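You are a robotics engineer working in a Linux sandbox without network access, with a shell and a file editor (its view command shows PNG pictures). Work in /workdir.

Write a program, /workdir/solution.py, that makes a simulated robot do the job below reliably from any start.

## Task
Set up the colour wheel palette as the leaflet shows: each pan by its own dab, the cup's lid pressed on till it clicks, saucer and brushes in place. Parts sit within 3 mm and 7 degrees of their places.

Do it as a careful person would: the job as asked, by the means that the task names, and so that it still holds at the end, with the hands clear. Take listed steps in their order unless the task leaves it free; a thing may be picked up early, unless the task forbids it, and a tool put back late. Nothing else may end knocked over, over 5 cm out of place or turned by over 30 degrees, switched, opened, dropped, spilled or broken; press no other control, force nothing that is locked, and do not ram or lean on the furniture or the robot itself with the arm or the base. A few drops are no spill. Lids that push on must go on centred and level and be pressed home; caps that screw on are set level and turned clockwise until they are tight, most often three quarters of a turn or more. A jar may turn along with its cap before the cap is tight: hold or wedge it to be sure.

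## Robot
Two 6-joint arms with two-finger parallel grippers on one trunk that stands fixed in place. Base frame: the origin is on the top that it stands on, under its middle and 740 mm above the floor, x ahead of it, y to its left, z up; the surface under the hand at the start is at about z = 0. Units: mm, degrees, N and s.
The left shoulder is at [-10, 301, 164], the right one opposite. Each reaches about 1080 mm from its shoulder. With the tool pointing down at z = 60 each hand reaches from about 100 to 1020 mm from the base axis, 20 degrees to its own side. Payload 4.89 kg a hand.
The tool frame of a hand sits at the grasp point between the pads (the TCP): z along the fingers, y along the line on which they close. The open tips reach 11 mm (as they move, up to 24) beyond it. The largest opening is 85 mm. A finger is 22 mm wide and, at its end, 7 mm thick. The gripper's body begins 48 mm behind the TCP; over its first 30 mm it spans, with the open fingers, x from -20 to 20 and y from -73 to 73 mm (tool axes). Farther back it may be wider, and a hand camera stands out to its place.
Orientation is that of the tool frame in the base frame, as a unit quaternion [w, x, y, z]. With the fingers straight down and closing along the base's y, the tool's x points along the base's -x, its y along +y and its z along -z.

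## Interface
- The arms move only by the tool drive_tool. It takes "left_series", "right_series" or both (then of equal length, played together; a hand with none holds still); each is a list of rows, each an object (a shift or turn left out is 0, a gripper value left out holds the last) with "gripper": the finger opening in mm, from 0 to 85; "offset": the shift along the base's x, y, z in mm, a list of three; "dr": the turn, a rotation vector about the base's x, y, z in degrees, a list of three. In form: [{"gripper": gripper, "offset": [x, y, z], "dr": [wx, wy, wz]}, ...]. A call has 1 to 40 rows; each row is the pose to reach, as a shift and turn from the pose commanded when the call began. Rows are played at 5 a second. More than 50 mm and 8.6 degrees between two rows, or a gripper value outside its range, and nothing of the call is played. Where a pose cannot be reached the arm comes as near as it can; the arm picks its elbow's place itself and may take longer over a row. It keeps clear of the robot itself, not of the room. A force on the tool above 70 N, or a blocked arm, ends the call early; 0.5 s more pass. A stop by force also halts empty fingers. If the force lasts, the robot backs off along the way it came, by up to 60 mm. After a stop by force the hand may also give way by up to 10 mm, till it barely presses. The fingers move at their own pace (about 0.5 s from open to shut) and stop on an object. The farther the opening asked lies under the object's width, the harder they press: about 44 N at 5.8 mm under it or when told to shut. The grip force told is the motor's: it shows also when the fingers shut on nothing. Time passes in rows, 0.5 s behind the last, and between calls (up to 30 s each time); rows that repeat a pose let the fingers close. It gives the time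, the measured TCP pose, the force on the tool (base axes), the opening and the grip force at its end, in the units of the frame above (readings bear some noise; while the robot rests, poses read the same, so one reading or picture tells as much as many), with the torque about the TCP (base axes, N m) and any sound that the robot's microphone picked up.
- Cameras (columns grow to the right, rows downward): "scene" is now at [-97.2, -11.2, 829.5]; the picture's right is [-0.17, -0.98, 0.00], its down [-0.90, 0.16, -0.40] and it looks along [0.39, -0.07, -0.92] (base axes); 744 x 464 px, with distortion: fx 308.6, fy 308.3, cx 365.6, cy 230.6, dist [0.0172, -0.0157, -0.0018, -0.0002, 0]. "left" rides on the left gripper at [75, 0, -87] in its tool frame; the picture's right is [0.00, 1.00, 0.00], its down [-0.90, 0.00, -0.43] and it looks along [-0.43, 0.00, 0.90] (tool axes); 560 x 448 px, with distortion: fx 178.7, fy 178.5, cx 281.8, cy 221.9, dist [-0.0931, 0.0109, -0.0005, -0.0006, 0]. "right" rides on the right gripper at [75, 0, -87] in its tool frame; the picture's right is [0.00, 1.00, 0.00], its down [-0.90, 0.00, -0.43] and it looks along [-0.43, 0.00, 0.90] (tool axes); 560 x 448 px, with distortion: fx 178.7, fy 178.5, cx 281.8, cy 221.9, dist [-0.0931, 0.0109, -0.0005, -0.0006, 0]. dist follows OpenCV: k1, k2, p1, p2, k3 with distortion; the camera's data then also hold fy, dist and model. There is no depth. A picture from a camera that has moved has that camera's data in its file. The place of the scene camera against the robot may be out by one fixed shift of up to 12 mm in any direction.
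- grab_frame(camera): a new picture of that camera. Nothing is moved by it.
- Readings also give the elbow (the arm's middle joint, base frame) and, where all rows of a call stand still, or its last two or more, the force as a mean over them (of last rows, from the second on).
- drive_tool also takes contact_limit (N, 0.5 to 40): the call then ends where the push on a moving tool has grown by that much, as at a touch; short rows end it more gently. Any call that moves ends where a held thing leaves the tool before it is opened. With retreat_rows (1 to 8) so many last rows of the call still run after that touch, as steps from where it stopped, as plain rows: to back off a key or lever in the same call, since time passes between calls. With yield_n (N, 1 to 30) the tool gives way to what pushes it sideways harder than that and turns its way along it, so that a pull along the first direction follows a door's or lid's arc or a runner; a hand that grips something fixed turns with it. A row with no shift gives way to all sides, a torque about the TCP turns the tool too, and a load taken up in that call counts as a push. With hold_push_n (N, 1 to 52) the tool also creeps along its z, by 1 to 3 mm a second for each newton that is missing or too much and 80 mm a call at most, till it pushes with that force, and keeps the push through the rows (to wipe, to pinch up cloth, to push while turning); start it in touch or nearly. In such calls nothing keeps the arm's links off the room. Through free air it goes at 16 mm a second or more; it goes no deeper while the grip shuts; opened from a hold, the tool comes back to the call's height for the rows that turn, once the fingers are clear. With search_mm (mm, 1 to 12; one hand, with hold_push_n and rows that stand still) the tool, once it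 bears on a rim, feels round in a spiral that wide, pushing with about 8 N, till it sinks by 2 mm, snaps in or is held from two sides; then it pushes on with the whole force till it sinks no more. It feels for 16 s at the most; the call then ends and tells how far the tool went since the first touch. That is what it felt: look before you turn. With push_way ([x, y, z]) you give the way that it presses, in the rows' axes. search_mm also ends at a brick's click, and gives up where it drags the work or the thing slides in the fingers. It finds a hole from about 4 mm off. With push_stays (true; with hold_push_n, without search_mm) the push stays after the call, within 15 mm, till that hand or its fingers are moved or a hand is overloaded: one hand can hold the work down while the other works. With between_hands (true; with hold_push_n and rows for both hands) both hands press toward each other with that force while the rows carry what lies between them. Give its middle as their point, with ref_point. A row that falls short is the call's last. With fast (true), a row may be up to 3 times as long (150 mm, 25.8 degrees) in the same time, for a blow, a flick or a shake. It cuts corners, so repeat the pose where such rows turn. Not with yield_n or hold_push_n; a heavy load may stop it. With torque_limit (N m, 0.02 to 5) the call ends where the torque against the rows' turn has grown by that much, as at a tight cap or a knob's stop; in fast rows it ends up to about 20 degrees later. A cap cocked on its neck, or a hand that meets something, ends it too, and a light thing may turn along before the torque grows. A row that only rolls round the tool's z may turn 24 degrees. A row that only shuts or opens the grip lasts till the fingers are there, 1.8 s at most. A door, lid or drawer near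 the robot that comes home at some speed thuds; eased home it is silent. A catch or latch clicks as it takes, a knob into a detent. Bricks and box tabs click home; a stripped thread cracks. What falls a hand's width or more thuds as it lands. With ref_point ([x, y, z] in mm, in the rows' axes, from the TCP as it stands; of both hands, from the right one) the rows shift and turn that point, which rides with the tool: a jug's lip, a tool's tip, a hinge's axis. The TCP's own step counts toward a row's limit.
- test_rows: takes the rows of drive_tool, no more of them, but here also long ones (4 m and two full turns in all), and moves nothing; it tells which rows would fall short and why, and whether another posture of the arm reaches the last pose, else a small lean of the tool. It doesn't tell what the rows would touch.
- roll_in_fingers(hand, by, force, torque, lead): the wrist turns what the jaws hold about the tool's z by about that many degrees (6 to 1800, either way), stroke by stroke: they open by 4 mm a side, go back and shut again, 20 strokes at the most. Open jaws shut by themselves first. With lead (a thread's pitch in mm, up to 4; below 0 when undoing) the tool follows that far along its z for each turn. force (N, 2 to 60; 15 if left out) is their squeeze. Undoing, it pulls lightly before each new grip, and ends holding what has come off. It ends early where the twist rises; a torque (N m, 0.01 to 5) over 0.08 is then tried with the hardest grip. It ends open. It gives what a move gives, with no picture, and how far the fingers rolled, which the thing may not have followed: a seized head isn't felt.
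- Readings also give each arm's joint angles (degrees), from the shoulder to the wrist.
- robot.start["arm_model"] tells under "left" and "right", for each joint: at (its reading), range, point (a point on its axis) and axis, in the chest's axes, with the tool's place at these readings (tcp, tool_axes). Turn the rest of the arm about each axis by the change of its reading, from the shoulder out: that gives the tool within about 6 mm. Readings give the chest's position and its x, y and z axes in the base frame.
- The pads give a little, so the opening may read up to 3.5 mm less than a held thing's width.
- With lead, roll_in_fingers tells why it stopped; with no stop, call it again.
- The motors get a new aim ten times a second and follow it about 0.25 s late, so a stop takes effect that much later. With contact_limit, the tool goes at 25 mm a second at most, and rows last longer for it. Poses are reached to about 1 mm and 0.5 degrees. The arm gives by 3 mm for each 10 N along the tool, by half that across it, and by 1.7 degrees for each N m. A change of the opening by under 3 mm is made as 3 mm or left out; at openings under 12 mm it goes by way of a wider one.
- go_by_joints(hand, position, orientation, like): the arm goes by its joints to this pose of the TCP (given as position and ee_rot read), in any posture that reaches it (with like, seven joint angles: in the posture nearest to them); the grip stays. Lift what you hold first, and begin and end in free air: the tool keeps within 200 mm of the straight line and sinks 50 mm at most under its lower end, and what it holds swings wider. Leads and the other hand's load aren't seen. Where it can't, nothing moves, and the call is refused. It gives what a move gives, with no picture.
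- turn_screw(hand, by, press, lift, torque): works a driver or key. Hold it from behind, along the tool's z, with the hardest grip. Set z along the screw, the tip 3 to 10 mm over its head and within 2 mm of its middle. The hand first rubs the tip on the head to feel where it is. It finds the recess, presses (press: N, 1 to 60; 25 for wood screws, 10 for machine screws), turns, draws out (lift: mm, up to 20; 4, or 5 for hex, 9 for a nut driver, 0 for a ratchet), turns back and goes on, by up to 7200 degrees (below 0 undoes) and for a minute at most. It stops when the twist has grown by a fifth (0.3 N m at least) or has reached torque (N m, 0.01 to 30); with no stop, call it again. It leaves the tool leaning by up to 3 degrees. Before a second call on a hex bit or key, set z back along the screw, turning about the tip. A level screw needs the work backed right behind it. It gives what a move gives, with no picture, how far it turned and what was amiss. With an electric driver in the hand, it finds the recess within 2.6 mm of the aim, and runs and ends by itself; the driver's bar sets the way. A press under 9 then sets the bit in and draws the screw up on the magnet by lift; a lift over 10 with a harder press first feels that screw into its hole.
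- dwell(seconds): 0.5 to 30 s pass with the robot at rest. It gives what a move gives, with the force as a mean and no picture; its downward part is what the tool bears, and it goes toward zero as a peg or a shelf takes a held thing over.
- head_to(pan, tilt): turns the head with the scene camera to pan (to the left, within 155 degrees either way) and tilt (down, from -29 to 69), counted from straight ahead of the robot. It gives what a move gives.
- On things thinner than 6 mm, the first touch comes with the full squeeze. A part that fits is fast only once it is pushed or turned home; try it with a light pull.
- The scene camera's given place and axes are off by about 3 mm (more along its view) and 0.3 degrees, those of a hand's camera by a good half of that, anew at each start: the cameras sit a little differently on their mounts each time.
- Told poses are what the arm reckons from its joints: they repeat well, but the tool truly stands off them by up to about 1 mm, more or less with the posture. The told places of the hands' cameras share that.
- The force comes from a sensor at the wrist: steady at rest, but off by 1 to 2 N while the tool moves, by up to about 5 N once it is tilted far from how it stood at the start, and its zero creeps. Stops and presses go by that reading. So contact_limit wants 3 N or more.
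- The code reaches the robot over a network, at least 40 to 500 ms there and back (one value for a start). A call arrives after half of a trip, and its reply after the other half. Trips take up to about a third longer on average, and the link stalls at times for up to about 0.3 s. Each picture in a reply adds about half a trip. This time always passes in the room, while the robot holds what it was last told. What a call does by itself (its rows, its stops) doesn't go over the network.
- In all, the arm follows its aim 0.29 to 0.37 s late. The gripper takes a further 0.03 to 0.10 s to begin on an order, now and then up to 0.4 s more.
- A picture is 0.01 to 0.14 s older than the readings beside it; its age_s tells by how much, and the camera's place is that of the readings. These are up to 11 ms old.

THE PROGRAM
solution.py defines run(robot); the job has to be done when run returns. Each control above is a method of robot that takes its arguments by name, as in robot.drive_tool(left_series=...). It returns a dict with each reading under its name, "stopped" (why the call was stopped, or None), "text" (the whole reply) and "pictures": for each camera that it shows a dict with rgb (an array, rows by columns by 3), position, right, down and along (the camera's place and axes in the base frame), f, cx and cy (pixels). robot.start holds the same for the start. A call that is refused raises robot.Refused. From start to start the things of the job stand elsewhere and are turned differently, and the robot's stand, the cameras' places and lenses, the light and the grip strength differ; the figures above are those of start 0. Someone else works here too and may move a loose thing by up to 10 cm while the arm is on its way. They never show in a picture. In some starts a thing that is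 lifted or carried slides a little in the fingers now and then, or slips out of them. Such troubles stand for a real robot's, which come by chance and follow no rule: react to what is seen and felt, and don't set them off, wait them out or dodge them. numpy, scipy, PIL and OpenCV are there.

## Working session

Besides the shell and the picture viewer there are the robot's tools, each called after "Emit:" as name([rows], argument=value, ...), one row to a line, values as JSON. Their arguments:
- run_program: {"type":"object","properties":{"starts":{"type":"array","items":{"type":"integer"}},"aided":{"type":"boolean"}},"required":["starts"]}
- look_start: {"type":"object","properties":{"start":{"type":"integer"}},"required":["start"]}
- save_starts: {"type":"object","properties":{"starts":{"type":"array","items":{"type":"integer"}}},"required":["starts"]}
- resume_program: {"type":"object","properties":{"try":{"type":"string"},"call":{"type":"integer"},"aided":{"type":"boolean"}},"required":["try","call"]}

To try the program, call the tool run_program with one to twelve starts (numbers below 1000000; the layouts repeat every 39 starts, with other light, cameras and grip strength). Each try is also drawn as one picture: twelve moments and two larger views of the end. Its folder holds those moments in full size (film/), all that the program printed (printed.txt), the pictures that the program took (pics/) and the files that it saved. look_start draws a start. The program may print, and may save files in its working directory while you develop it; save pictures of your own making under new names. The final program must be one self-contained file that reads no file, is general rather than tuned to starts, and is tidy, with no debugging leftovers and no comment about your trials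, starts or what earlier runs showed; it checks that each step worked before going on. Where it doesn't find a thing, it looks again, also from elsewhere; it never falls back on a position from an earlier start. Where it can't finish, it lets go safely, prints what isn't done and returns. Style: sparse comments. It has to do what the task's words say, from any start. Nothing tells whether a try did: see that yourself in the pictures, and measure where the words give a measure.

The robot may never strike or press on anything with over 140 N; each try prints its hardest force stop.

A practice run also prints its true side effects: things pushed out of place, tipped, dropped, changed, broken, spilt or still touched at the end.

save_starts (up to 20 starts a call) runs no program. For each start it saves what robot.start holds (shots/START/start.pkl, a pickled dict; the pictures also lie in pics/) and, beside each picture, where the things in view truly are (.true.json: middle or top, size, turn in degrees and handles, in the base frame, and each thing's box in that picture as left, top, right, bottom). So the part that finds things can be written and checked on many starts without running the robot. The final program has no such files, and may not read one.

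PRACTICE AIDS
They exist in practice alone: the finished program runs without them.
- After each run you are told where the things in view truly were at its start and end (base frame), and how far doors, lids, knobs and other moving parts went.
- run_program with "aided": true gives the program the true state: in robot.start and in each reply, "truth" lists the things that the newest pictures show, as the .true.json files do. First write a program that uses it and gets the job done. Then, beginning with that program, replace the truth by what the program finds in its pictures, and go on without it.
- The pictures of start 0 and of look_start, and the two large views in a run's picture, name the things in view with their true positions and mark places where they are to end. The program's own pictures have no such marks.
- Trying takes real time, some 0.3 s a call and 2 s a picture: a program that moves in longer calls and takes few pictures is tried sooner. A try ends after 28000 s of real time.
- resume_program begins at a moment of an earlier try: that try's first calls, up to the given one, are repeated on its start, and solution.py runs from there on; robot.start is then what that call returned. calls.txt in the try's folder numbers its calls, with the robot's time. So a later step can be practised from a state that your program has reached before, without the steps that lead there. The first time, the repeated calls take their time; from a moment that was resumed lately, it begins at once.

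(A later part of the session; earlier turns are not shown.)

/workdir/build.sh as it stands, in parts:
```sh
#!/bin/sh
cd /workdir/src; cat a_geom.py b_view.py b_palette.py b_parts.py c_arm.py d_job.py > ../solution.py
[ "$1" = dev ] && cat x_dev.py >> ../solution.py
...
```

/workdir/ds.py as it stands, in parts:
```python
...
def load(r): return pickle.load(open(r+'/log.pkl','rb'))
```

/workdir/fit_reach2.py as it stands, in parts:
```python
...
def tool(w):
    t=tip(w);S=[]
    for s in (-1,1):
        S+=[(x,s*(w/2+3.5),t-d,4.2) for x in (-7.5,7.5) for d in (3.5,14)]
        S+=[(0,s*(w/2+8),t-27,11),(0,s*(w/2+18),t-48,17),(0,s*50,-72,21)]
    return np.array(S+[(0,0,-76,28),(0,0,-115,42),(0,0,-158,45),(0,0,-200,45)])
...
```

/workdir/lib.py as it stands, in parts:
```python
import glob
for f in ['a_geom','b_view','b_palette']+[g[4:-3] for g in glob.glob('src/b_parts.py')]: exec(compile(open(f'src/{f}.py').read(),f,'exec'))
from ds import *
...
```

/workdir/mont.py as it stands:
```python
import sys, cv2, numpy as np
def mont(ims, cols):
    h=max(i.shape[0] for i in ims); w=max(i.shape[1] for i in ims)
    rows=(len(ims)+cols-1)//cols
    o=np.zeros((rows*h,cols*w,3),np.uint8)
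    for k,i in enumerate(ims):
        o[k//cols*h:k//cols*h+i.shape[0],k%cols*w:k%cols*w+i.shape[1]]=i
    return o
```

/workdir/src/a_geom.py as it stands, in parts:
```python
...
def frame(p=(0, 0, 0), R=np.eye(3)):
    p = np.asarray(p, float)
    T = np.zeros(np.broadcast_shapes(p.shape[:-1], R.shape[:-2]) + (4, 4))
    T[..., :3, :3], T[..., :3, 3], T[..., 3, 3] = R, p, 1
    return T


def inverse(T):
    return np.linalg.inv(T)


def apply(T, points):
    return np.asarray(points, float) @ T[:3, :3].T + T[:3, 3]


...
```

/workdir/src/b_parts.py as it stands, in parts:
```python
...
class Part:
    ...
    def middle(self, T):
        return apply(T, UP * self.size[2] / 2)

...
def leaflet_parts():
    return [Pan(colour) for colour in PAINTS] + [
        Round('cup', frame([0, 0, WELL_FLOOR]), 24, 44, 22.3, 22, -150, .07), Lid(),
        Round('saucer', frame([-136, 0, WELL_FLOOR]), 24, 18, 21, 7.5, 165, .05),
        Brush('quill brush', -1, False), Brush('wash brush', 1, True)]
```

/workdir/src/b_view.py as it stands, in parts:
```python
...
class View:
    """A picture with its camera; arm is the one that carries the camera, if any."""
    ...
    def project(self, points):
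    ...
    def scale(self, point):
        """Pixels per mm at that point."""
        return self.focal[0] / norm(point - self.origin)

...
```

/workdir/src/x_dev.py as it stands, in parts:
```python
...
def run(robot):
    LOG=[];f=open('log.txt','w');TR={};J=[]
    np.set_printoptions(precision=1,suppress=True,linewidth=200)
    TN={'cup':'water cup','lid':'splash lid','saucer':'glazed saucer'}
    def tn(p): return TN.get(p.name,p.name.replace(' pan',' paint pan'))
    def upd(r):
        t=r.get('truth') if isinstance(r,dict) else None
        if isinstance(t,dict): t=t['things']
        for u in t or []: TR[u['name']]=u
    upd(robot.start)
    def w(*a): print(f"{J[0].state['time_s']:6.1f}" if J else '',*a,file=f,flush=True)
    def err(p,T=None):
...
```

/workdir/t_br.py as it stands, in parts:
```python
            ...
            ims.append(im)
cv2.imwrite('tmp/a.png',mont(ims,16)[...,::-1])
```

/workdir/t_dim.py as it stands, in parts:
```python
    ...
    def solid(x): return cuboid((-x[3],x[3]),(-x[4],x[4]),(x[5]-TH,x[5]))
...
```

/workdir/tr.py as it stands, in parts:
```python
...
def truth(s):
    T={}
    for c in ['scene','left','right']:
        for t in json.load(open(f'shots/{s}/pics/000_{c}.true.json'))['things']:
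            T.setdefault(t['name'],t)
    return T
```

Emit:
run_program(starts=[3,4], aided=true)

```text
start 3: the program ran to its end; ended at 970 s after 804 calls; force stops 0; side effects: none; picture: runs/012_start3/film.png
truly, at the start (base frame, mm): colour wheel palette middle [328.0, -28.0, 18.0], turned -91.0 degrees; blue paint pan middle [180.0, 338.0, 14.0], turned -143.0 degrees; orange paint pan middle [192.0, 254.0, 14.0], turned -139.0 degrees; black paint pan middle [236.0, 182.0, 14.0], turned 126.0 degrees; green paint pan middle [276.0, 374.0, 14.0], turned -56.0 degrees; pink paint pan middle [282.0, 282.0, 14.0], turned 4.0 degrees; grey paint pan middle [289.0, 214.0, 14.0], turned 9.0 degrees; red paint pan middle [185.0, -229.0, 14.0], turned -121.0 degrees; teal paint pan middle [214.0, -324.0, 14.0], turned -8.0 degrees; brown paint pan middle [219.0, -392.0, 14.0], turned 6.0 degrees; yellow paint pan middle [243.0, -277.0, 14.0], turned -10.0 degrees; purple paint pan middle [299.0, -329.0, 14.0], turned 76.0 degrees; beige paint pan middle [278.0, -430.0, 13.0], turned 100.0 degrees; wash brush middle [360.0, -327.0, 76.0], turned -86.0 degrees; quill brush middle [364.0, -389.0, 76.0], turned -86.0 degrees; water cup middle [365.0, 255.0, 28.0], turned -105.0 degrees
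truly, at the end (base frame, mm): colour wheel palette middle [327.0, -27.0, 18.0], turned -91.0 degrees; blue paint pan middle [264.0, -74.0, 17.0], turned 30.0 degrees; orange paint pan middle [388.0, -75.0, 17.0], turned 149.0 degrees; black paint pan middle [364.0, 23.0, 17.0], turned 59.0 degrees; green paint pan middle [265.0, -2.0, 17.0], turned -31.0 degrees; pink paint pan middle [326.0, -110.0, 17.0], turned -91.0 degrees; grey paint pan middle [389.0, -4.0, 17.0], turned 29.0 degrees; red paint pan middle [362.0, -102.0, 17.0], turned -61.0 degrees; teal paint pan middle [254.0, -38.0, 17.0], turned -1.0 degrees; brown paint pan middle [328.0, 33.0, 17.0], turned -92.0 degrees; yellow paint pan middle [399.0, -40.0, 17.0], turned -1.0 degrees; purple paint pan middle [290.0, -100.0, 17.0], turned 60.0 degrees; beige paint pan middle [292.0, 24.0, 17.0], turned 119.0 degrees; wash brush middle [358.0, -162.0, 79.0], turned -83.0 degrees; quill brush middle [292.0, -161.0, 79.0], turned -80.0 degrees; water cup middle [327.0, -39.0, 31.0], turned -95.0 degrees
pink pan: it is not where it was
beige pan: the grip missed
beige pan: no grip can be reached
beige pan: no grip can be reached
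beige pan: no grip can be reached
beige pan: no grip can be reached
teal pan: the fingers met something
brown pan: it does not go in
lid: it left the fingers
lid: no grip can be reached
lid: no grip can be reached
lid: no grip can be reached
lid: no grip can be reached
lid: no grip can be reached
Not done: beige pan, cup, lid

start 4: the program ran to its end; ended at 1252 s after 782 calls; force stops 0; side effects: none; picture: runs/012_start4/film.png
truly, at the start (base frame, mm): colour wheel palette middle [309.0, -87.0, 18.0], turned -88.0 degrees; blue paint pan middle [221.0, 339.0, 12.0], turned 97.0 degrees; orange paint pan middle [185.0, 247.0, 14.0], turned -132.0 degrees; black paint pan middle [179.0, 176.0, 14.0], turned 69.0 degrees; green paint pan middle [280.0, 290.0, 14.0], turned -16.0 degrees; pink paint pan middle [332.0, 191.0, 14.0], turned 93.0 degrees; grey paint pan middle [324.0, 134.0, 14.0], turned -80.0 degrees; red paint pan middle [244.0, -346.0, 14.0], turned -102.0 degrees; teal paint pan middle [233.0, -410.0, 14.0], turned -121.0 degrees; brown paint pan middle [211.0, -482.0, 14.0], turned 130.0 degrees; yellow paint pan middle [300.0, -333.0, 14.0], turned 20.0 degrees; purple paint pan middle [293.0, -385.0, 14.0], turned 0.0 degrees; beige paint pan middle [303.0, -452.0, 14.0], turned 19.0 degrees; wash brush middle [369.0, -385.0, 76.0], turned -81.0 degrees; quill brush middle [378.0, -446.0, 76.0], turned -81.0 degrees; water cup middle [382.0, 117.0, 28.0], turned 7.0 degrees
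truly, at the end (base frame, mm): colour wheel palette middle [304.0, -91.0, 18.0], turned -90.0 degrees; blue paint pan middle [242.0, -138.0, 17.0], turned -150.0 degrees; orange paint pan middle [366.0, -138.0, 17.0], turned 150.0 degrees; black paint pan middle [340.0, -40.0, 17.0], turned 60.0 degrees; green paint pan middle [242.0, -67.0, 17.0], turned -29.0 degrees; pink paint pan middle [304.0, -174.0, 17.0], turned 90.0 degrees; grey paint pan middle [366.0, -66.0, 17.0], turned -150.0 degrees; red paint pan middle [340.0, -164.0, 17.0], turned -60.0 degrees; teal paint pan middle [232.0, -102.0, 17.0], turned 0.0 degrees; brown paint pan middle [304.0, -30.0, 17.0], turned -90.0 degrees; yellow paint pan middle [376.0, -102.0, 17.0], turned 0.0 degrees; purple paint pan middle [268.0, -165.0, 17.0], turned 60.0 degrees; beige paint pan middle [268.0, -40.0, 17.0], turned 120.0 degrees; wash brush middle [338.0, -225.0, 79.0], turned -81.0 degrees; quill brush middle [272.0, -226.0, 79.0], turned -87.0 degrees; water cup middle [504.0, 247.0, 22.0], turned -6.0 degrees
red pan: no grip can be reached
red pan: no grip can be reached
red pan: no grip can be reached
red pan: no grip can be reached
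orange pan: no grip can be reached
orange pan: no grip can be reached
orange pan: no grip can be reached
orange pan: no grip can be reached
orange pan: no grip can be reached
yellow pan: no grip can be reached
yellow pan: no grip can be reached
yellow pan: no grip can be reached
yellow pan: no grip can be reached
yellow pan: no grip can be reached
green pan: no grip can be reached
green pan: no grip can be reached
green pan: no grip can be reached
green pan: no grip can be reached
green pan: no grip can be reached
teal pan: no grip can be reached
teal pan: no grip can be reached
teal pan: no grip can be reached
teal pan: no grip can be reached
teal pan: no grip can be reached
brown pan: no grip can be reached
brown pan: no grip can be reached
brown pan: no grip can be reached
brown pan: no grip can be reached
brown pan: no grip can be reached
lid: it does not go in
lid: no grip can be reached
lid: no grip can be reached
lid: no grip can be reached
lid: no grip can be reached
lid: no grip can be reached
wash brush: not found
wash brush: not found
wash brush: not found
wash brush: not found
wash brush: not found
Not done: red pan, orange pan, yellow pan, green pan, teal pan, brown pan, lid, wash brush
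```

```bash
cd /workdir; cut -c1-230 runs/012_start3/log.txt | sed -n '1,40p'; grep -n 'SEATED\|!!\|END' runs/012_start3/log.txt | cut -c1-200
```

```text
  45.9 survey [328.4 -40.5 -90.6] [array([-0.8,  0.9, -0.6]), array([-1.7,  1.1, -1.4])] lost []
  57.4 reach #38 red pan right [ 185.8 -228.5   38.2 -121.7   -6.8    4.2] slant 8 22.0 True
  57.4   obs [ 184.7 -229.9   14.5] t0 err [-0.3 -0.9  0.5] y-0 truetilt 0 b [81. 88. 91.] c 1.22
  59.2 reach #42 red pan right [ 185.7 -228.3   37.9 -121.4   -6.8    4.1] slant 8 22.0 True
  59.2   obs [ 184.9 -229.9   14.6] t0 err [-0.1 -0.9  0.6] y-0 truetilt 0 b [82. 83. 91. 92.] c 1.11
  60.5    #45 {'contact_limit': 6} z 38.3 F [0.3, 0.1, 0.5] o 34.0 None []
  64.7   picked 22.0 20.5 [ 2.8  0.1 31.2]
  68.2   in hand [ 2.7 -0.1 31.4] [ 363.7 -103.1   44.6] t2 err [ 0.7 -1.1 -0.4] y0 truetilt 0 pal [328.4 -40.5 -90.6]
  70.5    #54 {'contact_limit': 4} z 41.1 F [0.2, -0.2, 1.0] o 22.0 stopped in row 10 (right hand): the force on the tool changed by as much as was asked; the commanded pose now lies on the row's line, as far along as  []
  73.2   home True [-0.1  0.   0.7]
  74.5    #56 {'contact_limit': 15} z 69.0 F [0.2, -0.2, 0.3] o 29.2 None []
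  76.3   !!NOT SEATED red pan [ 1.  -2.  -2.7] [ 364.6 -105.3   14.3] t0 err [ 1.6 -3.3 -2.7] y1 truetilt 0 [80.] 1.04
  78.0 reach #60 red pan right [ 364.6 -105.3   40.1  -60.4   -0.    -0. ] slant 0 22.0 True
  78.0   obs [ 363.9 -103.8   16.4] t0 err [ 0.9 -1.8 -0.6] y0 truetilt 0 b [82. 87.] c 1.12
  79.5 reach #64 red pan right [ 363.9 -103.8   40.7  -60.7    0.     0. ] slant 0 22.0 True
  79.5   obs [ 363.8 -103.7   16.5] t0 err [ 0.8 -1.7 -0.5] y0 truetilt 0 b [82. 88. 81.] c 1.1
  80.7    #67 {'contact_limit': 6} z 40.6 F [0.6, -0.4, 1.2] o 34.0 None []
  84.9   picked 22.0 16.7 [-0.5 -0.5 32.2]
  85.9   in hand [-0.7 -0.2 32.3] [ 364.3 -103.9   44.7] t1 err [ 1.3 -1.9 -1.3] y0 truetilt 0 pal [328.6 -40.9 -90.6]
  88.3    #76 {'contact_limit': 4} z 45.9 F [0.8, -0.7, 0.7] o 22.0 stopped in row 7 (right hand): the force on the tool changed by as much as was asked; the commanded pose now lies on the row's line, as far along as t []
  90.4    #77 {'hold_push_n': 8, 'search_mm': 4, 'push_way': [0, 0, -1]} z 40.0 F [10.8, 5.2, 7.7] o 22.0 None ['the right tool went since the first touch: [-0.4, -3.1, -1.1]']
 108.1   home True [-0.6 -3.4 -1.3]
 109.8    #79 {'contact_limit': 15} z 64.3 F [0.0, -0.1, 0.2] o 29.2 None []
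 111.7   SEATED red pan [ 0.4 -1.7 -1.4] [ 364.2 -106.9   15.6] t0 err [ 1.2 -2.9 -1.4] y-1 truetilt 0 [85.] 1.09
 118.9 reach #86 orange pan left [194.2 252.   36.4 130.6   7.6   6.5] slant 10 34.0 False
 118.9   obs [193.3 253.6  14.7] t0 err [ 1.3 -0.4  0.7] y-1 truetilt 0 b [77. 80. 86.] c 1.17
 120.3 reach #90 orange pan left [194.4 252.3  37.3 130.1   6.1   5.2] slant 8 34.0 True
 120.3   obs [193.2 253.6  14.6] t0 err [ 1.2 -0.4  0.6] y-1 truetilt 0 b [74. 79. 86. 88.] c 1.13
 122.5    #94 {'contact_limit': 6} z 37.8 F [-0.2, 0.2, 0.3] o 46.5 None []
 126.7   picked 34.0 16.8 [ 2.6 -0.5 31.2]
 130.2   in hand [ 0.9 -0.8 31.3] [391.7 -78.1  45.1] t1 err [1.7 0.9 1.1] y0 truetilt 0 pal [329.7 -40.  -91.2]
 132.5    #103 {'contact_limit': 4} z 41.1 F [-0.1, -0.1, 1.1] o 34.0 stopped in row 10 (left hand): the force on the tool changed by as much as was asked; the commanded pose now lies on the row's line, as far along as t []
 135.2   home True [-0.3  0.6  1.1]
 136.5    #105 {'contact_limit': 15} z 68.9 F [-0.1, 0.2, -0.3] o 41.2 None []
 138.3   SEATED orange pan [ 0.3  1.1 -1.8] [391.5 -76.4  15.2] t4 err [ 1.5  1.6 -1.8] y-0 truetilt 0 [92.] 1.17
 146.1 reach #112 yellow pan right [ 243.6 -276.2   38.7 -100.2   -9.8    1.8] slant 10 34.0 False
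 146.1   obs [ 242.7 -278.1   13.6] t0 err [-0.3 -1.1 -0.4] y-0 truetilt 0 b [61. 83. 90.] c 0.7
 147.9 reach #116 yellow pan right [ 243.  -276.4   36.2 -100.1   -7.9    1.3] slant 8 34.0 True
 147.9   obs [ 242.6 -278.    13.1] t0 err [-0.4 -1.  -0.9] y-1 truetilt 0 b [58. 82. 82. 87.] c 0.72
 149.3    #119 {'contact_limit': 6} z 35.5 F [0.1, -0.5, 0.9] o 46.5 None []
12:  76.3   !!NOT SEATED red pan [ 1.  -2.  -2.7] [ 364.6 -105.3   14.3] t0 err [ 1.6 -3.3 -2.7] y1 truetilt 0 [80.] 1.04
24: 111.7   SEATED red pan [ 0.4 -1.7 -1.4] [ 364.2 -106.9   15.6] t0 err [ 1.2 -2.9 -1.4] y-1 truetilt 0 [85.] 1.09
35: 138.3   SEATED orange pan [ 0.3  1.1 -1.8] [391.5 -76.4  15.2] t4 err [ 1.5  1.6 -1.8] y-0 truetilt 0 [92.] 1.17
47: 171.3   SEATED yellow pan [-0.  -0.1 -0.9] [401.1 -43.8  16.1] t5 err [ 0.1 -0.8 -0.9] y-4 truetilt 0 [86.] 0.72
59: 204.4   SEATED blue pan [ 0.9 -2.6 -1.7] [268.6 -79.4  15.3] t4 err [ 3.6 -3.4 -1.7] y0 truetilt 0 [94.] 1.08
70: 233.6   SEATED purple pan [ 0.6 -0.4 -2.1] [ 293.  -104.1   14.9] t5 err [ 2.  -1.1 -2.1] y-0 truetilt 0 [90.] 1.02
74: 241.8 !! observe pink pan it is not where it was
75: 241.8 !! pick pink pan it is not where it was
76: 241.8 !! place pink pan it is not where it was
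90: 281.9   SEATED pink pan [ 0.6  0.6 -0.9] [ 328.9 -112.5   16.1] t0 err [ 1.9  0.5 -0.9] y-0 truetilt 0 [82.] 1.11
101: 321.8   !!NOT SEATED beige pan [ 3.3 -5.9 10.9] [297.3  15.   27.9] t11 err [ 4.3 -7.  10.9] y1 truetilt 0 [66.] 1.25
107: 331.7 !! pick beige pan the grip missed
108: 331.7 !! place beige pan the grip missed
111: 348.8 !! reach_for beige pan no grip can be reached
112: 348.8 !! pick beige pan no grip can be reached
113: 348.8 !! place beige pan no grip can be reached
114: 348.8 !! reach_for beige pan no grip can be reached
115: 348.8 !! pick beige pan no grip can be reached
116: 348.8 !! place beige pan no grip can be reached
117: 348.8 !! reach_for beige pan no grip can be reached
118: 348.8 !! pick beige pan no grip can be reached
119: 348.8 !! place beige pan no grip can be reached
120: 348.8 !! reach_for beige pan no grip can be reached
121: 348.8 !! pick beige pan no grip can be reached
122: 348.8 !! place beige pan no grip can be reached
134: 378.7   SEATED green pan [ 0.4  0.4 -2.8] [268.6  -3.3  14.2] t0 err [ 1.6  0.7 -2.8] y-0 truetilt 0 [89.] 1.27
146: 409.5   !!NOT SEATED teal pan [ 0.4 -3.9 -2.5] [257.8 -45.   14.5] t3 err [ 0.8 -4.  -2.5] y-1 truetilt 0 [90.] 1.22
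157: 428.0   !!NOT SEATED teal pan [ 0.1 -1.9 -3.5] [257.6 -43.6  13.5] t7 err [ 0.6 -3.6 -3.5] y0 truetilt 0 [90.] 1.17
163: 444.5 !! pick teal pan the fingers met something
164: 444.5 !! place teal pan the fingers met something
178: 466.9   SEATED teal pan [-0.5  1.4 -2.7] [257.4 -38.5  14.3] t8 err [ 1.4  1.5 -2.7] y-0 truetilt 0 [92.] 1.25
190: 497.5   SEATED grey pan [-0.1 -0.   0.6] [392.6  -6.4  17.6] t8 err [1.6 0.6 0.6] y-3 truetilt 0 [79.] 1.18
201: 518.6   SEATED black pan [ 0.6  0.4 -1. ] [368.  20.  16.] t0 err [ 2.  0. -1.] y0 truetilt 0 [87.] 1.18
212: 548.9   !!NOT SEATED brown pan [0.9 1.1 2.5] [332.   29.7  19.5] t12 err [ 1.  -0.3  2.5] y1 truetilt 0 [85.] 1.11
219: 598.6 !! insert brown pan it does not go in
220: 598.6 !! place brown pan it does not go in
237: 633.8   SEATED brown pan [ 1.   0.4 -2.2] [332.8  30.3  14.8] t0 err [ 2.8  0.3 -2.2] y1 truetilt 0 [93.] 1.27
251: 674.4   !!NOT SEATED cup [-3.7  1.6  5. ] [324.4 -39.3  36. ] t5 err [-2.6  0.7  5. ] y0 truetilt 0 [74.] 1.0
262: 692.9   !!NOT SEATED cup [-4.7  0.6  5.1] [323.4 -40.3  36.1] t5 err [-2.6  0.7  5.1] y0 truetilt 0 [80.] 1.0
280: 744.6   !!NOT SEATED cup [-2.4  0.7  3.8] [325.7 -38.   34.8] t5 err [-1.3  1.   3.8] y0 truetilt 0 [80.] 1.0
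292: 779.2   !!NOT SEATED cup [-3.1  1.5  3.5] [324.8 -37.1  34.5] t5 err [-2.2  0.9  3.5] y0 truetilt 0 [81.] 1.0
305: 798.6   !!NOT SEATED cup [-3.8  0.5  3.9] [324.4 -38.3  34.9] t5 err [-1.6  0.7  3.9] y0 truetilt 0 [80.] 1.0
316: 818.2   !!NOT SEATED cup [-4.4  0.4  4.2] [323.9 -38.3  35.2] t6 err [-2.1  0.7  4.2] y0 truetilt 0 [78.] 1.0
331: 850.3 !! insert lid it left the fingers
332: 850.3 !! place lid it left the fingers
336: 859.6 !! reach_for lid no grip can be reached
337: 859.6 !! pick lid no grip can be reached
338: 859.6 !! place lid no grip can be reached
339: 859.6 !! reach_for lid no grip can be reached
340: 859.6 !! pick lid no grip can be reached
341: 859.6 !! place lid no grip can be reached
342: 859.6 !! reach_for lid no grip can be reached
343: 859.6 !! pick lid no grip can be reached
344: 859.6 !! place lid no grip can be reached
345: 859.6 !! reach_for lid no grip can be reached
346: 859.6 !! pick lid no grip can be reached
347: 859.6 !! place lid no grip can be reached
348: 859.6 !! reach_for lid no grip can be reached
349: 859.6 !! pick lid no grip can be reached
350: 859.6 !! place lid no grip can be reached
361: 899.0   SEATED saucer [-0.7  0.3  0. ] [329.2  96.6  18. ] t0 err [ -43.8  388.6 -241. ] y0 truetilt 0 [84.] 0.91
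375: 935.0   SEATED quill brush [0.6 0.7 0. ] [ 292.6 -162.4   79. ] t0 err [ 0.6 -1.4  0. ] y0 truetilt 0 [79.] 0.73
389: 965.8   SEATED wash brush [ 0.8  0.6 -0. ] [ 358.8 -163.6   79. ] t0 err [ 0.8 -1.6 -0. ] y0 truetilt 0 [68.] 0.61
390: 969.8 END 804 44.953886908
```

```bash
cd /workdir; sh() { sed -n "$2" runs/$1/log.txt | sed 's/stopped in row \([0-9]*\).*\(\[[^[]*\]\)$/STOP\1 \2/; s/, .push_way.: \[0, 0, -1\]//; s/the [a-z]* tool went since the first touch/went/' | cut -c1-190; }; sh 012_start3 '91,110p;202,220p;238,251p;317,335p'
```

```text
 290.7 reach #229 beige pan right [ 279.5 -437.8   38.2 -169.6   16.3    4.5] slant 5 34.0 False
 290.7   obs [ 278.  -431.9   12.6] t17 err [-0.  -1.9 -0.4] y0 truetilt 18 b [56. 54. 76.] c 1.26
 302.1 reach #235 beige pan right [ 279.5 -438.3   34.   100.5   16.7    3.8] slant 0 22.0 True
 302.1   obs [ 278.6 -431.4   13.7] t19 err [ 0.6 -1.4  0.7] y-1 truetilt 18 b [59. 51. 66. 68.] c 1.2
 304.3    #239 {'contact_limit': 6} z 35.5 F [0.6, 0.2, 0.9] o 34.0 None []
 308.5   picked 22.5 17.0 [ 0.3 -0.5 31.1]
 313.5   in hand [ 0.4 -0.1 30.9] [296.1  20.9  44.4] t2 err [ 1.1 -1.1  1.4] y1 truetilt 2 pal [328.6 -42.3 -91.4]
 315.9    #248 {'contact_limit': 4} z 41.8 F [0.9, 0.0, 1.9] o 22.0 STOP10 []
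 318.6   home True [ 0.2 -0.1  1.9]
 319.9    #250 {'contact_limit': 15} z 70.2 F [0.9, 0.3, 0.6] o 29.2 None []
 321.8   !!NOT SEATED beige pan [ 3.3 -5.9 10.9] [297.3  15.   27.9] t11 err [ 4.3 -7.  10.9] y1 truetilt 0 [66.] 1.25
 323.9 reach #254 beige pan right [295.4  19.   49.8 118.5 -10.4  -4.8] slant 0 22.0 True
 323.9   obs [296.1  17.8  26.3] t0 err [ 3.1 -4.2  9.3] y1 truetilt 0 b [51. 49.] c 1.27
 326.3 reach #258 beige pan right [296.1  17.8  48.6 119.1  -0.    0. ] slant 0 22.0 True
 326.3   obs [296.2  18.   26.1] t0 err [ 3.2 -4.   9.1] y0 truetilt 0 b [50. 57. 52.] c 1.27
 327.5    #261 {'contact_limit': 6} z 48.7 F [0.3, 0.0, 0.5] o 34.5 None []
 331.7 !! pick beige pan the grip missed
 331.7 !! place beige pan the grip missed
 331.7    #264 {'contact_limit': 15} z 88.7 F [0.4, -0.3, 0.2] o 34.5 None []
 348.8 survey [328.7 -42.1 -91.3] [array([-0.8,  0.9, -0.6]), array([-1.7,  1.1, -1.4])] lost []
 528.7 reach #433 brown pan right [ 223.8 -391.9   39.9    6.2   -2.1   19.9] slant 20 22.0 False
 528.7   obs [ 219.4 -392.4   15.9] t0 err [ 0.4 -0.4  1.9] y0 truetilt 0 b [91. 87. 87.] c 1.19
 530.5 reach #437 brown pan right [ 223.9 -391.9   39.9    6.2   -2.2   19.9] slant 20 22.0 True
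 530.5   obs [ 219.1 -392.3   15.9] t0 err [ 0.1 -0.3  1.9] y0 truetilt 0 b [89. 89. 80. 87.] c 1.26
 532.7    #441 {'contact_limit': 6} z 39.8 F [0.7, -0.2, 0.5] o 34.0 None []
 536.9   picked 22.0 16.6 [-7.1 -0.1 31.5]
 541.5   in hand [-8.   0.1 31.6] [331.8  29.2  45. ] t1 err [ 0.8 -1.8  1. ] y0 truetilt 1 pal [329.2 -43.7 -91.2]
 542.9    #449 {'contact_limit': 4} z 42.8 F [-0.5, -0.4, 1.5] o 22.0 STOP10 []
 545.7   home True [0.6 0.3 1.3]
 547.0    #451 {'contact_limit': 15} z 69.4 F [0.6, 0.3, 0.1] o 29.2 None []
 548.9   !!NOT SEATED brown pan [0.9 1.1 2.5] [332.   29.7  19.5] t12 err [ 1.  -0.3  2.5] y1 truetilt 0 [85.] 1.11
 558.9 reach #456 brown pan right [332.9  24.2  45.  180.4  12.    6.1] slant 8 34.0 True
 558.9   obs [331.7  28.4  18.1] t0 err [ 0.7 -1.6  1.1] y1 truetilt 0 b [74. 89.] c 1.18
 573.3 reach #464 brown pan left [324.5  28.4  42.5  -0.2  -0.1 -35. ] slant 35 34.0 True
 573.3   obs [331.7  28.4  18.1] t0 err [ 0.7 -1.6  1.1] y0 truetilt 0 b [72. 91. 67.] c 1.25
 575.5    #468 {'contact_limit': 6} z 42.5 F [-0.1, 0.5, -0.1] o 46.0 None []
 580.3   picked 34.0 16.8 [12.8 -1.  30.5]
 598.6 !! insert brown pan it does not go in
 598.6 !! place brown pan it does not go in
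 636.3 reach #529 cup left [366.  254.5  48.8  -1.4   0.    0. ] slant 0 48.0 True
 636.3   obs [366.  250.3  30.5] t0 err [-0.   0.3  2.5] y0 truetilt 0 b [27. 13. 81.] c 1.0
 638.1 reach #533 cup left [366.  250.4  52.1   8.   -0.    0. ] slant 0 48.0 True
 638.1   obs [366.1 250.4  31. ] t0 err [0.1 0.4 3. ] y0 truetilt 0 b [25. 15. 78. 78.] c 1.0
 639.9 reach #537 cup left [366.2 250.4  52.6   0.   -0.1   0.1] slant 0 48.0 True
 639.9   obs [366.1 250.5  31.2] t0 err [0.1 0.5 3.2] y0 truetilt 0 b [26. 15. 75. 78. 71.] c 1.0
 641.2    #540 {'contact_limit': 6} z 52.8 F [0.2, 0.1, 0.5] o 60.5 None []
 645.9   picked 46.8 20.1 [ 0.1 -0.4 43.8]
 649.3   in hand [ 0.9  0.2 44. ] [329.9 -41.   59. ] t0 err [-0.1  1.   3. ] y0 truetilt 0 pal [330.7 -42.3 -91.2]
 650.7    #548 {'contact_limit': 4} z 61.7 F [-0.5, 0.5, 0.3] o 46.8 STOP4 []
 652.2    #549 {'hold_push_n': 8, 'search_mm': 4} z 55.8 F [-1.8, -1.3, 7.1] o 46.8 None ['went: [-2.6, 2.0, -0.3]']
 670.3   home True [-3.2  2.2  2.8]
 672.1    #551 {'contact_limit': 15} z 93.0 F [-0.3, 0.7, -0.2] o 54.0 None []
 674.4   !!NOT SEATED cup [-3.7  1.6  5. ] [324.4 -39.3  36. ] t5 err [-2.6  0.7  5. ] y0 truetilt 0 [74.] 1.0
 821.7 reach #677 lid left [366.6 340.3  32.  -86.6   2.5   1.1] slant 8 53.0 True
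 821.7   obs [367.1 337.6  17. ] t0 err [ 2.1 -2.4  5. ] y0 truetilt 0 b [59. 38. 65.] c 1.0
 823.1 reach #681 lid left [367.2 336.2  35.3 -86.    8.1   0.6] slant 8 53.0 True
 823.1   obs [367.3 337.5  16.6] t0 err [ 2.3 -2.5  4.6] y0 truetilt 0 b [59. 35. 68. 47.] c 1.0
 824.5 reach #685 lid left [367.5 336.1  34.9 -82.4   8.1   1.1] slant 8 53.0 True
 824.5   obs [367.9 337.3  16.2] t0 err [ 2.9 -2.7  4.2] y0 truetilt 0 b [50. 37. 62. 55. 53.] c 1.0
 826.4 reach #689 lid left [367.9 335.9  34.5 -90.7   8.2  -0.1] slant 8 53.0 True
 826.4   obs [367.8 337.3  17.5] t10 err [ 2.8 -2.7  5.5] y0 truetilt 0 b [40. 58. 63. 68. 73.] c 1.0
 828.0    #692 {'contact_limit': 6} z 35.5 F [-0.4, 0.5, 0.6] o 65.2 None []
 832.2   picked 52.8 20.3 [-2.7  0.1 24.4]
 836.1   in hand [-2.7  0.1 24.4] [328.6 -39.3  79.3] t0 err [ -36.4 -379.3   67.3] y0 truetilt 0 pal [327.8 -38.8 -91. ]
 838.5    #701 {'contact_limit': 4} z 81.7 F [-0.4, 0.4, 0.2] o 46.8 STOP4 []
 839.8    #702 {'hold_push_n': 34, 'search_mm': 4} z 69.4 F [-0.7, 1.4, 4.7] o 49.5 STOP2 [3.7, 7.5, -7.0]']
 849.0   home False [ 4.3  7.6 -0.1]
 850.3 !! insert lid it left the fingers
 850.3 !! place lid it left the fingers
 851.4    #705 {'contact_limit': 15} z 136.0 F [-0.4, 0.3, 0.2] o 53.2 None []
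 859.6 survey [326.8 -39.2 -90.8] [array([-0.8,  0.9, -0.6]), array([-1.7,  1.1, -1.4])] lost [] 
      lid [350.1  -5.4  13.1] t0 err [ -14.9 -345.4    1.1] y0 truetilt 0
```

View /workdir/runs/012_start3/film.png

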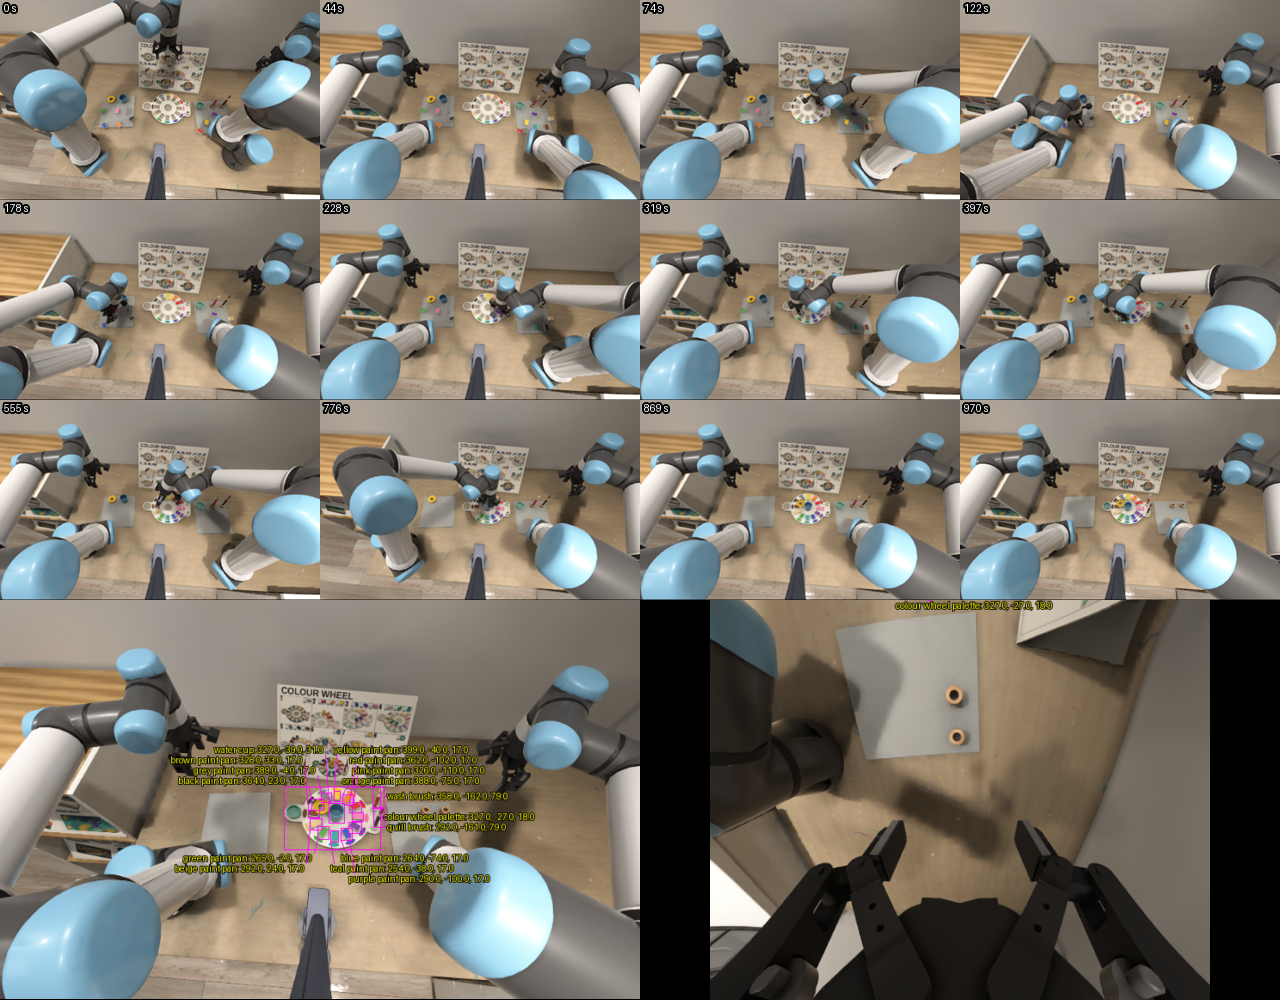

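```bash
cd /workdir; cat > dev.py <<'E'
import glob,pickle,sys,time
for f in ['a_geom','b_view','b_palette','b_parts','c_arm','d_job']: exec(compile(open(f'src/{f}.py').read(),f,'exec'))
from mont import mont
np.set_printoptions(precision=2,suppress=True,linewidth=200)
class FA: pass
def dviews(r):
    L=pickle.load(open(f'runs/{r}/log.pkl','rb'));A={h:FA() for h in ('left','right')};V=[]
    for l in L:
        v=View.__new__(View);v.__dict__.update(l['view']);v.raw=v.rgb;v.rgb=v.rgb.astype(np.float32);a=v.arm=A[l['hand']];a.camera_shift=l['shift'];a.white=l['white']
        v.__dict__.update({k:l[k] for k in ('hand','tag','truth','n','palette','grip','poses')});V.append(v)
    return V
TN={'cup':'water cup','lid':'splash lid','saucer':'glazed saucer'}
def tname(p): return TN.get(p.name,p.name.replace(' pan',' paint pan'))
PARTS={p.name:p for p in leaflet_parts()}
def crop(v,c3,draw=(),W=250,mm=90,label=''):
    c=v.project(np.array([c3],float))[0];w=int(mm*v.scale(np.array(c3,float)));k=W/w
    im=cv2.resize(cv2.getRectSubPix(v.raw,(w,w),tuple(map(float,c))),(W,W),interpolation=cv2.INTER_CUBIC)
    for col,P in draw:
        for p in v.project(P): cv2.circle(im,tuple(map(int,((p-c+w/2)*k-.5).round())),1,col,-1)
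    cv2.putText(im,label or f'{v.n} {v.tag[:14]}',(3,12),0,.4,(0,0,255));return im
def save(ims,cols,f='tmp/a.png'): cv2.imwrite(f,mont(ims,cols)[...,::-1])
E
cat > lg.sh <<'E'
#!/bin/sh
sed -n "$2" /workdir/runs/$1/log.txt | sed 's/stopped in row \([0-9]*\) ([a-z]* hand): the force on the tool changed.*\(\[[^[]*\]\)$/STOP\1 \2/; s/, .push_way.: \[0, 0, -1\]//; s/the [a-z]* tool went since the first touch/went/; s/ None \[\]//' | cut -c1-${3:-190}
E
chmod +x lg.sh; cat > t1.py <<'E'
from dev import *
ims=[]
for r in ('012_start3','012_start4'):
  V=dviews(r);S=[v for v in V if v.hand=='left' and v.tag=='overlook '][:2]
  for n in ('cup','lid'):
    p=PARTS[n];O=[v for v in V if v.tag=='observe '+n][:2]+[v for v in V if v.tag=='insert '+n][:1]
    u=O[0].truth.get(tname(p))
    T=frame(np.array(u['centre'])-[0,0,p.size[2]/2]) if u else O[1].poses[n]
    for v in S+O:
        if v.grip is not None: T=v.tool@inverse(v.grip)
        ims.append(crop(v,p.middle(T),[((255,0,0),apply(T,p.solid[::2]))],W=280))
save(ims,5)
E
python3 t1.py; grep -n '^ *\(69[3-9]\|70[0-3]\)\b' runs/012_start3/calls.txt | cut -c1-250; grep -n 'lid\|cup' runs/012_start4/log.txt | head -5; ./lg.sh 012_start4 '/reach.* lid/,+42p'
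```

```text
693:693 830.9 s drive_tool
694:694 832.2 s drive_tool
695:695 832.4 s test_rows
696:696 836.1 s drive_tool
697:697 836.2 s test_rows
698:698 836.3 s grab_frame
699:699 837.5 s drive_tool
700:700 838.5 s drive_tool
701:701 839.8 s drive_tool
702:702 849.0 s drive_tool
703:703 850.3 s drive_tool
278: 579.0 reach #428 cup left [381.7 122.2  50.   88.6 -25.    0.6] slant 25 48.0 False
280: 581.1 reach #432 cup left [382.2 115.9  44.4  81.7  -0.    0. ] slant 0 48.0 True
282: 582.4 reach #436 cup left [382.9 116.1  48.8  79.8  -0.1   0.1] slant 0 48.0 True
290: 599.9   SEATED cup [0.2 0.2 0.2] [ 304.3 -101.6   31.2] t0 err [0.3 1.4 0.2] y0 truetilt 0 [77.] 1.0
291: 602.9 reach #454 lid left [361.9 298.9  32.2  79.3  15.7  -2.9] slant 16 53.0 True
 602.9 reach #454 lid left [361.9 298.9  32.2  79.3  15.7  -2.9] slant 16 53.0 True
 602.9   obs [364.4 302.5   7.7] t0 err [ 1.4  1.5 -4.3] y0 truetilt 0 b [41. 60. 74.] c 1.0
 604.5 reach #458 lid left [364.  299.8  29.7  81.9  16.   -2.4] slant 16 53.0 True
 604.5   obs [364.3 301.8   8.6] t0 err [ 1.3  0.8 -3.4] y0 truetilt 0 b [35. 61. 75. 73.] c 1.0
 605.7    #461 {'contact_limit': 6} z 30.8 F [0.0, 0.4, 0.8] o 64.8
 609.9   picked 53.7 29.8 [ 5.5  0.3 27.8]
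 613.3   in hand [ 5.5  0.9 27.3] [ 303.4 -102.3   79.3] t4 err [ -59.6 -403.3   67.3] y0 truetilt 0 pal [ 303.8 -101.4  -89.8]
 614.6    #469 {'contact_limit': 4} z 74.4 F [0.8, 0.1, 0.7] o 53.7 STOP10 []
 617.2    #470 {'hold_push_n': 34, 'search_mm': 4} z 38.0 F [0.6, 0.2, 3.3] o 53.2 stopped in row 2 (left hand): it sank and bears again, or is held from two sides; the commanded pose is now
 632.8   home False [  1.2   0.6 -34.8]
 634.5   in hand [ 5.5  0.9 27.3] [ 304.3 -101.1   78.8] t0 err [ -58.7 -402.1   66.8] y0 truetilt 0 pal [ 304.1 -101.3  -89.8]
 635.7    #474 {'contact_limit': 4} z 70.9 F [0.8, 0.8, 0.3] o 52.9
 638.4    #475 {'hold_push_n': 34, 'search_mm': 6} z 38.1 F [7.5, -0.6, 6.6] o 52.9 None ['went: [-2.9, -4.6, 0.0]']
 657.9   home False [ -3.4  -5.2 -34.7]
 659.6   in hand [ 5.5  0.9 27.3] [301.4 -99.9  76. ] t0 err [ -61.6 -400.9   64. ] y0 truetilt 0 pal [ 303.2 -101.3  -89.8]
 660.6    #479 {'contact_limit': 4} z 71.0 F [0.7, 0.0, 0.0] o 52.4
 663.3    #480 {'hold_push_n': 34, 'search_mm': 9} z 38.0 F [-6.7, 4.1, 10.1] o 52.9 None ['went: [2.0, 1.0, -1.4]']
 682.7   home False [  2.4   0.  -34.8]
 684.4 !! insert lid it does not go in
 684.4 !! place lid it does not go in
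 689.2    #484 {'contact_limit': 4} z 26.9 F [0.5, 0.6, 1.4] o 52.4 STOP18 []
 695.3    #486 {'contact_limit': 15} z 54.0 F [-0.3, 0.1, -0.1] o 61.6
 697.0   aside done
 697.0    #487 {'contact_limit': 15} z 92.9 F [-0.2, 0.1, -0.3] o 61.6
 699.3 !! reach_for lid no grip can be reached
 699.3 !! pick lid no grip can be reached
 699.3 !! place lid no grip can be reached
 699.3    #488 {'contact_limit': 15} z 132.8 F [0.3, 0.7, -0.4] o 61.6
 703.0 !! reach_for lid no grip can be reached
 703.0 !! pick lid no grip can be reached
 703.0 !! place lid no grip can be reached
 703.0 !! reach_for lid no grip can be reached
 703.0 !! pick lid no grip can be reached
 703.0 !! place lid no grip can be reached
 703.0 !! reach_for lid no grip can be reached
 703.0 !! pick lid no grip can be reached
 703.0 !! place lid no grip can be reached
 703.0 !! reach_for lid no grip can be reached
 703.0 !! pick lid no grip can be reached
 703.0 !! place lid no grip can be reached
 713.9 reach #494 saucer right [ 355.9 -305.1   35.1  -84.8   -0.    -0. ] slant 0 48.0 True
 713.9   obs [ 356.1 -304.9   14.5] t0 err [ 0.1  1.1 -0.5] y0 truetilt 0 b [47. 45. 76.] c 1.0
 715.5 reach #498 saucer right [ 356.  -304.9   34.7  -82.7   -0.    -0. ] slant 0 48.0 True
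```

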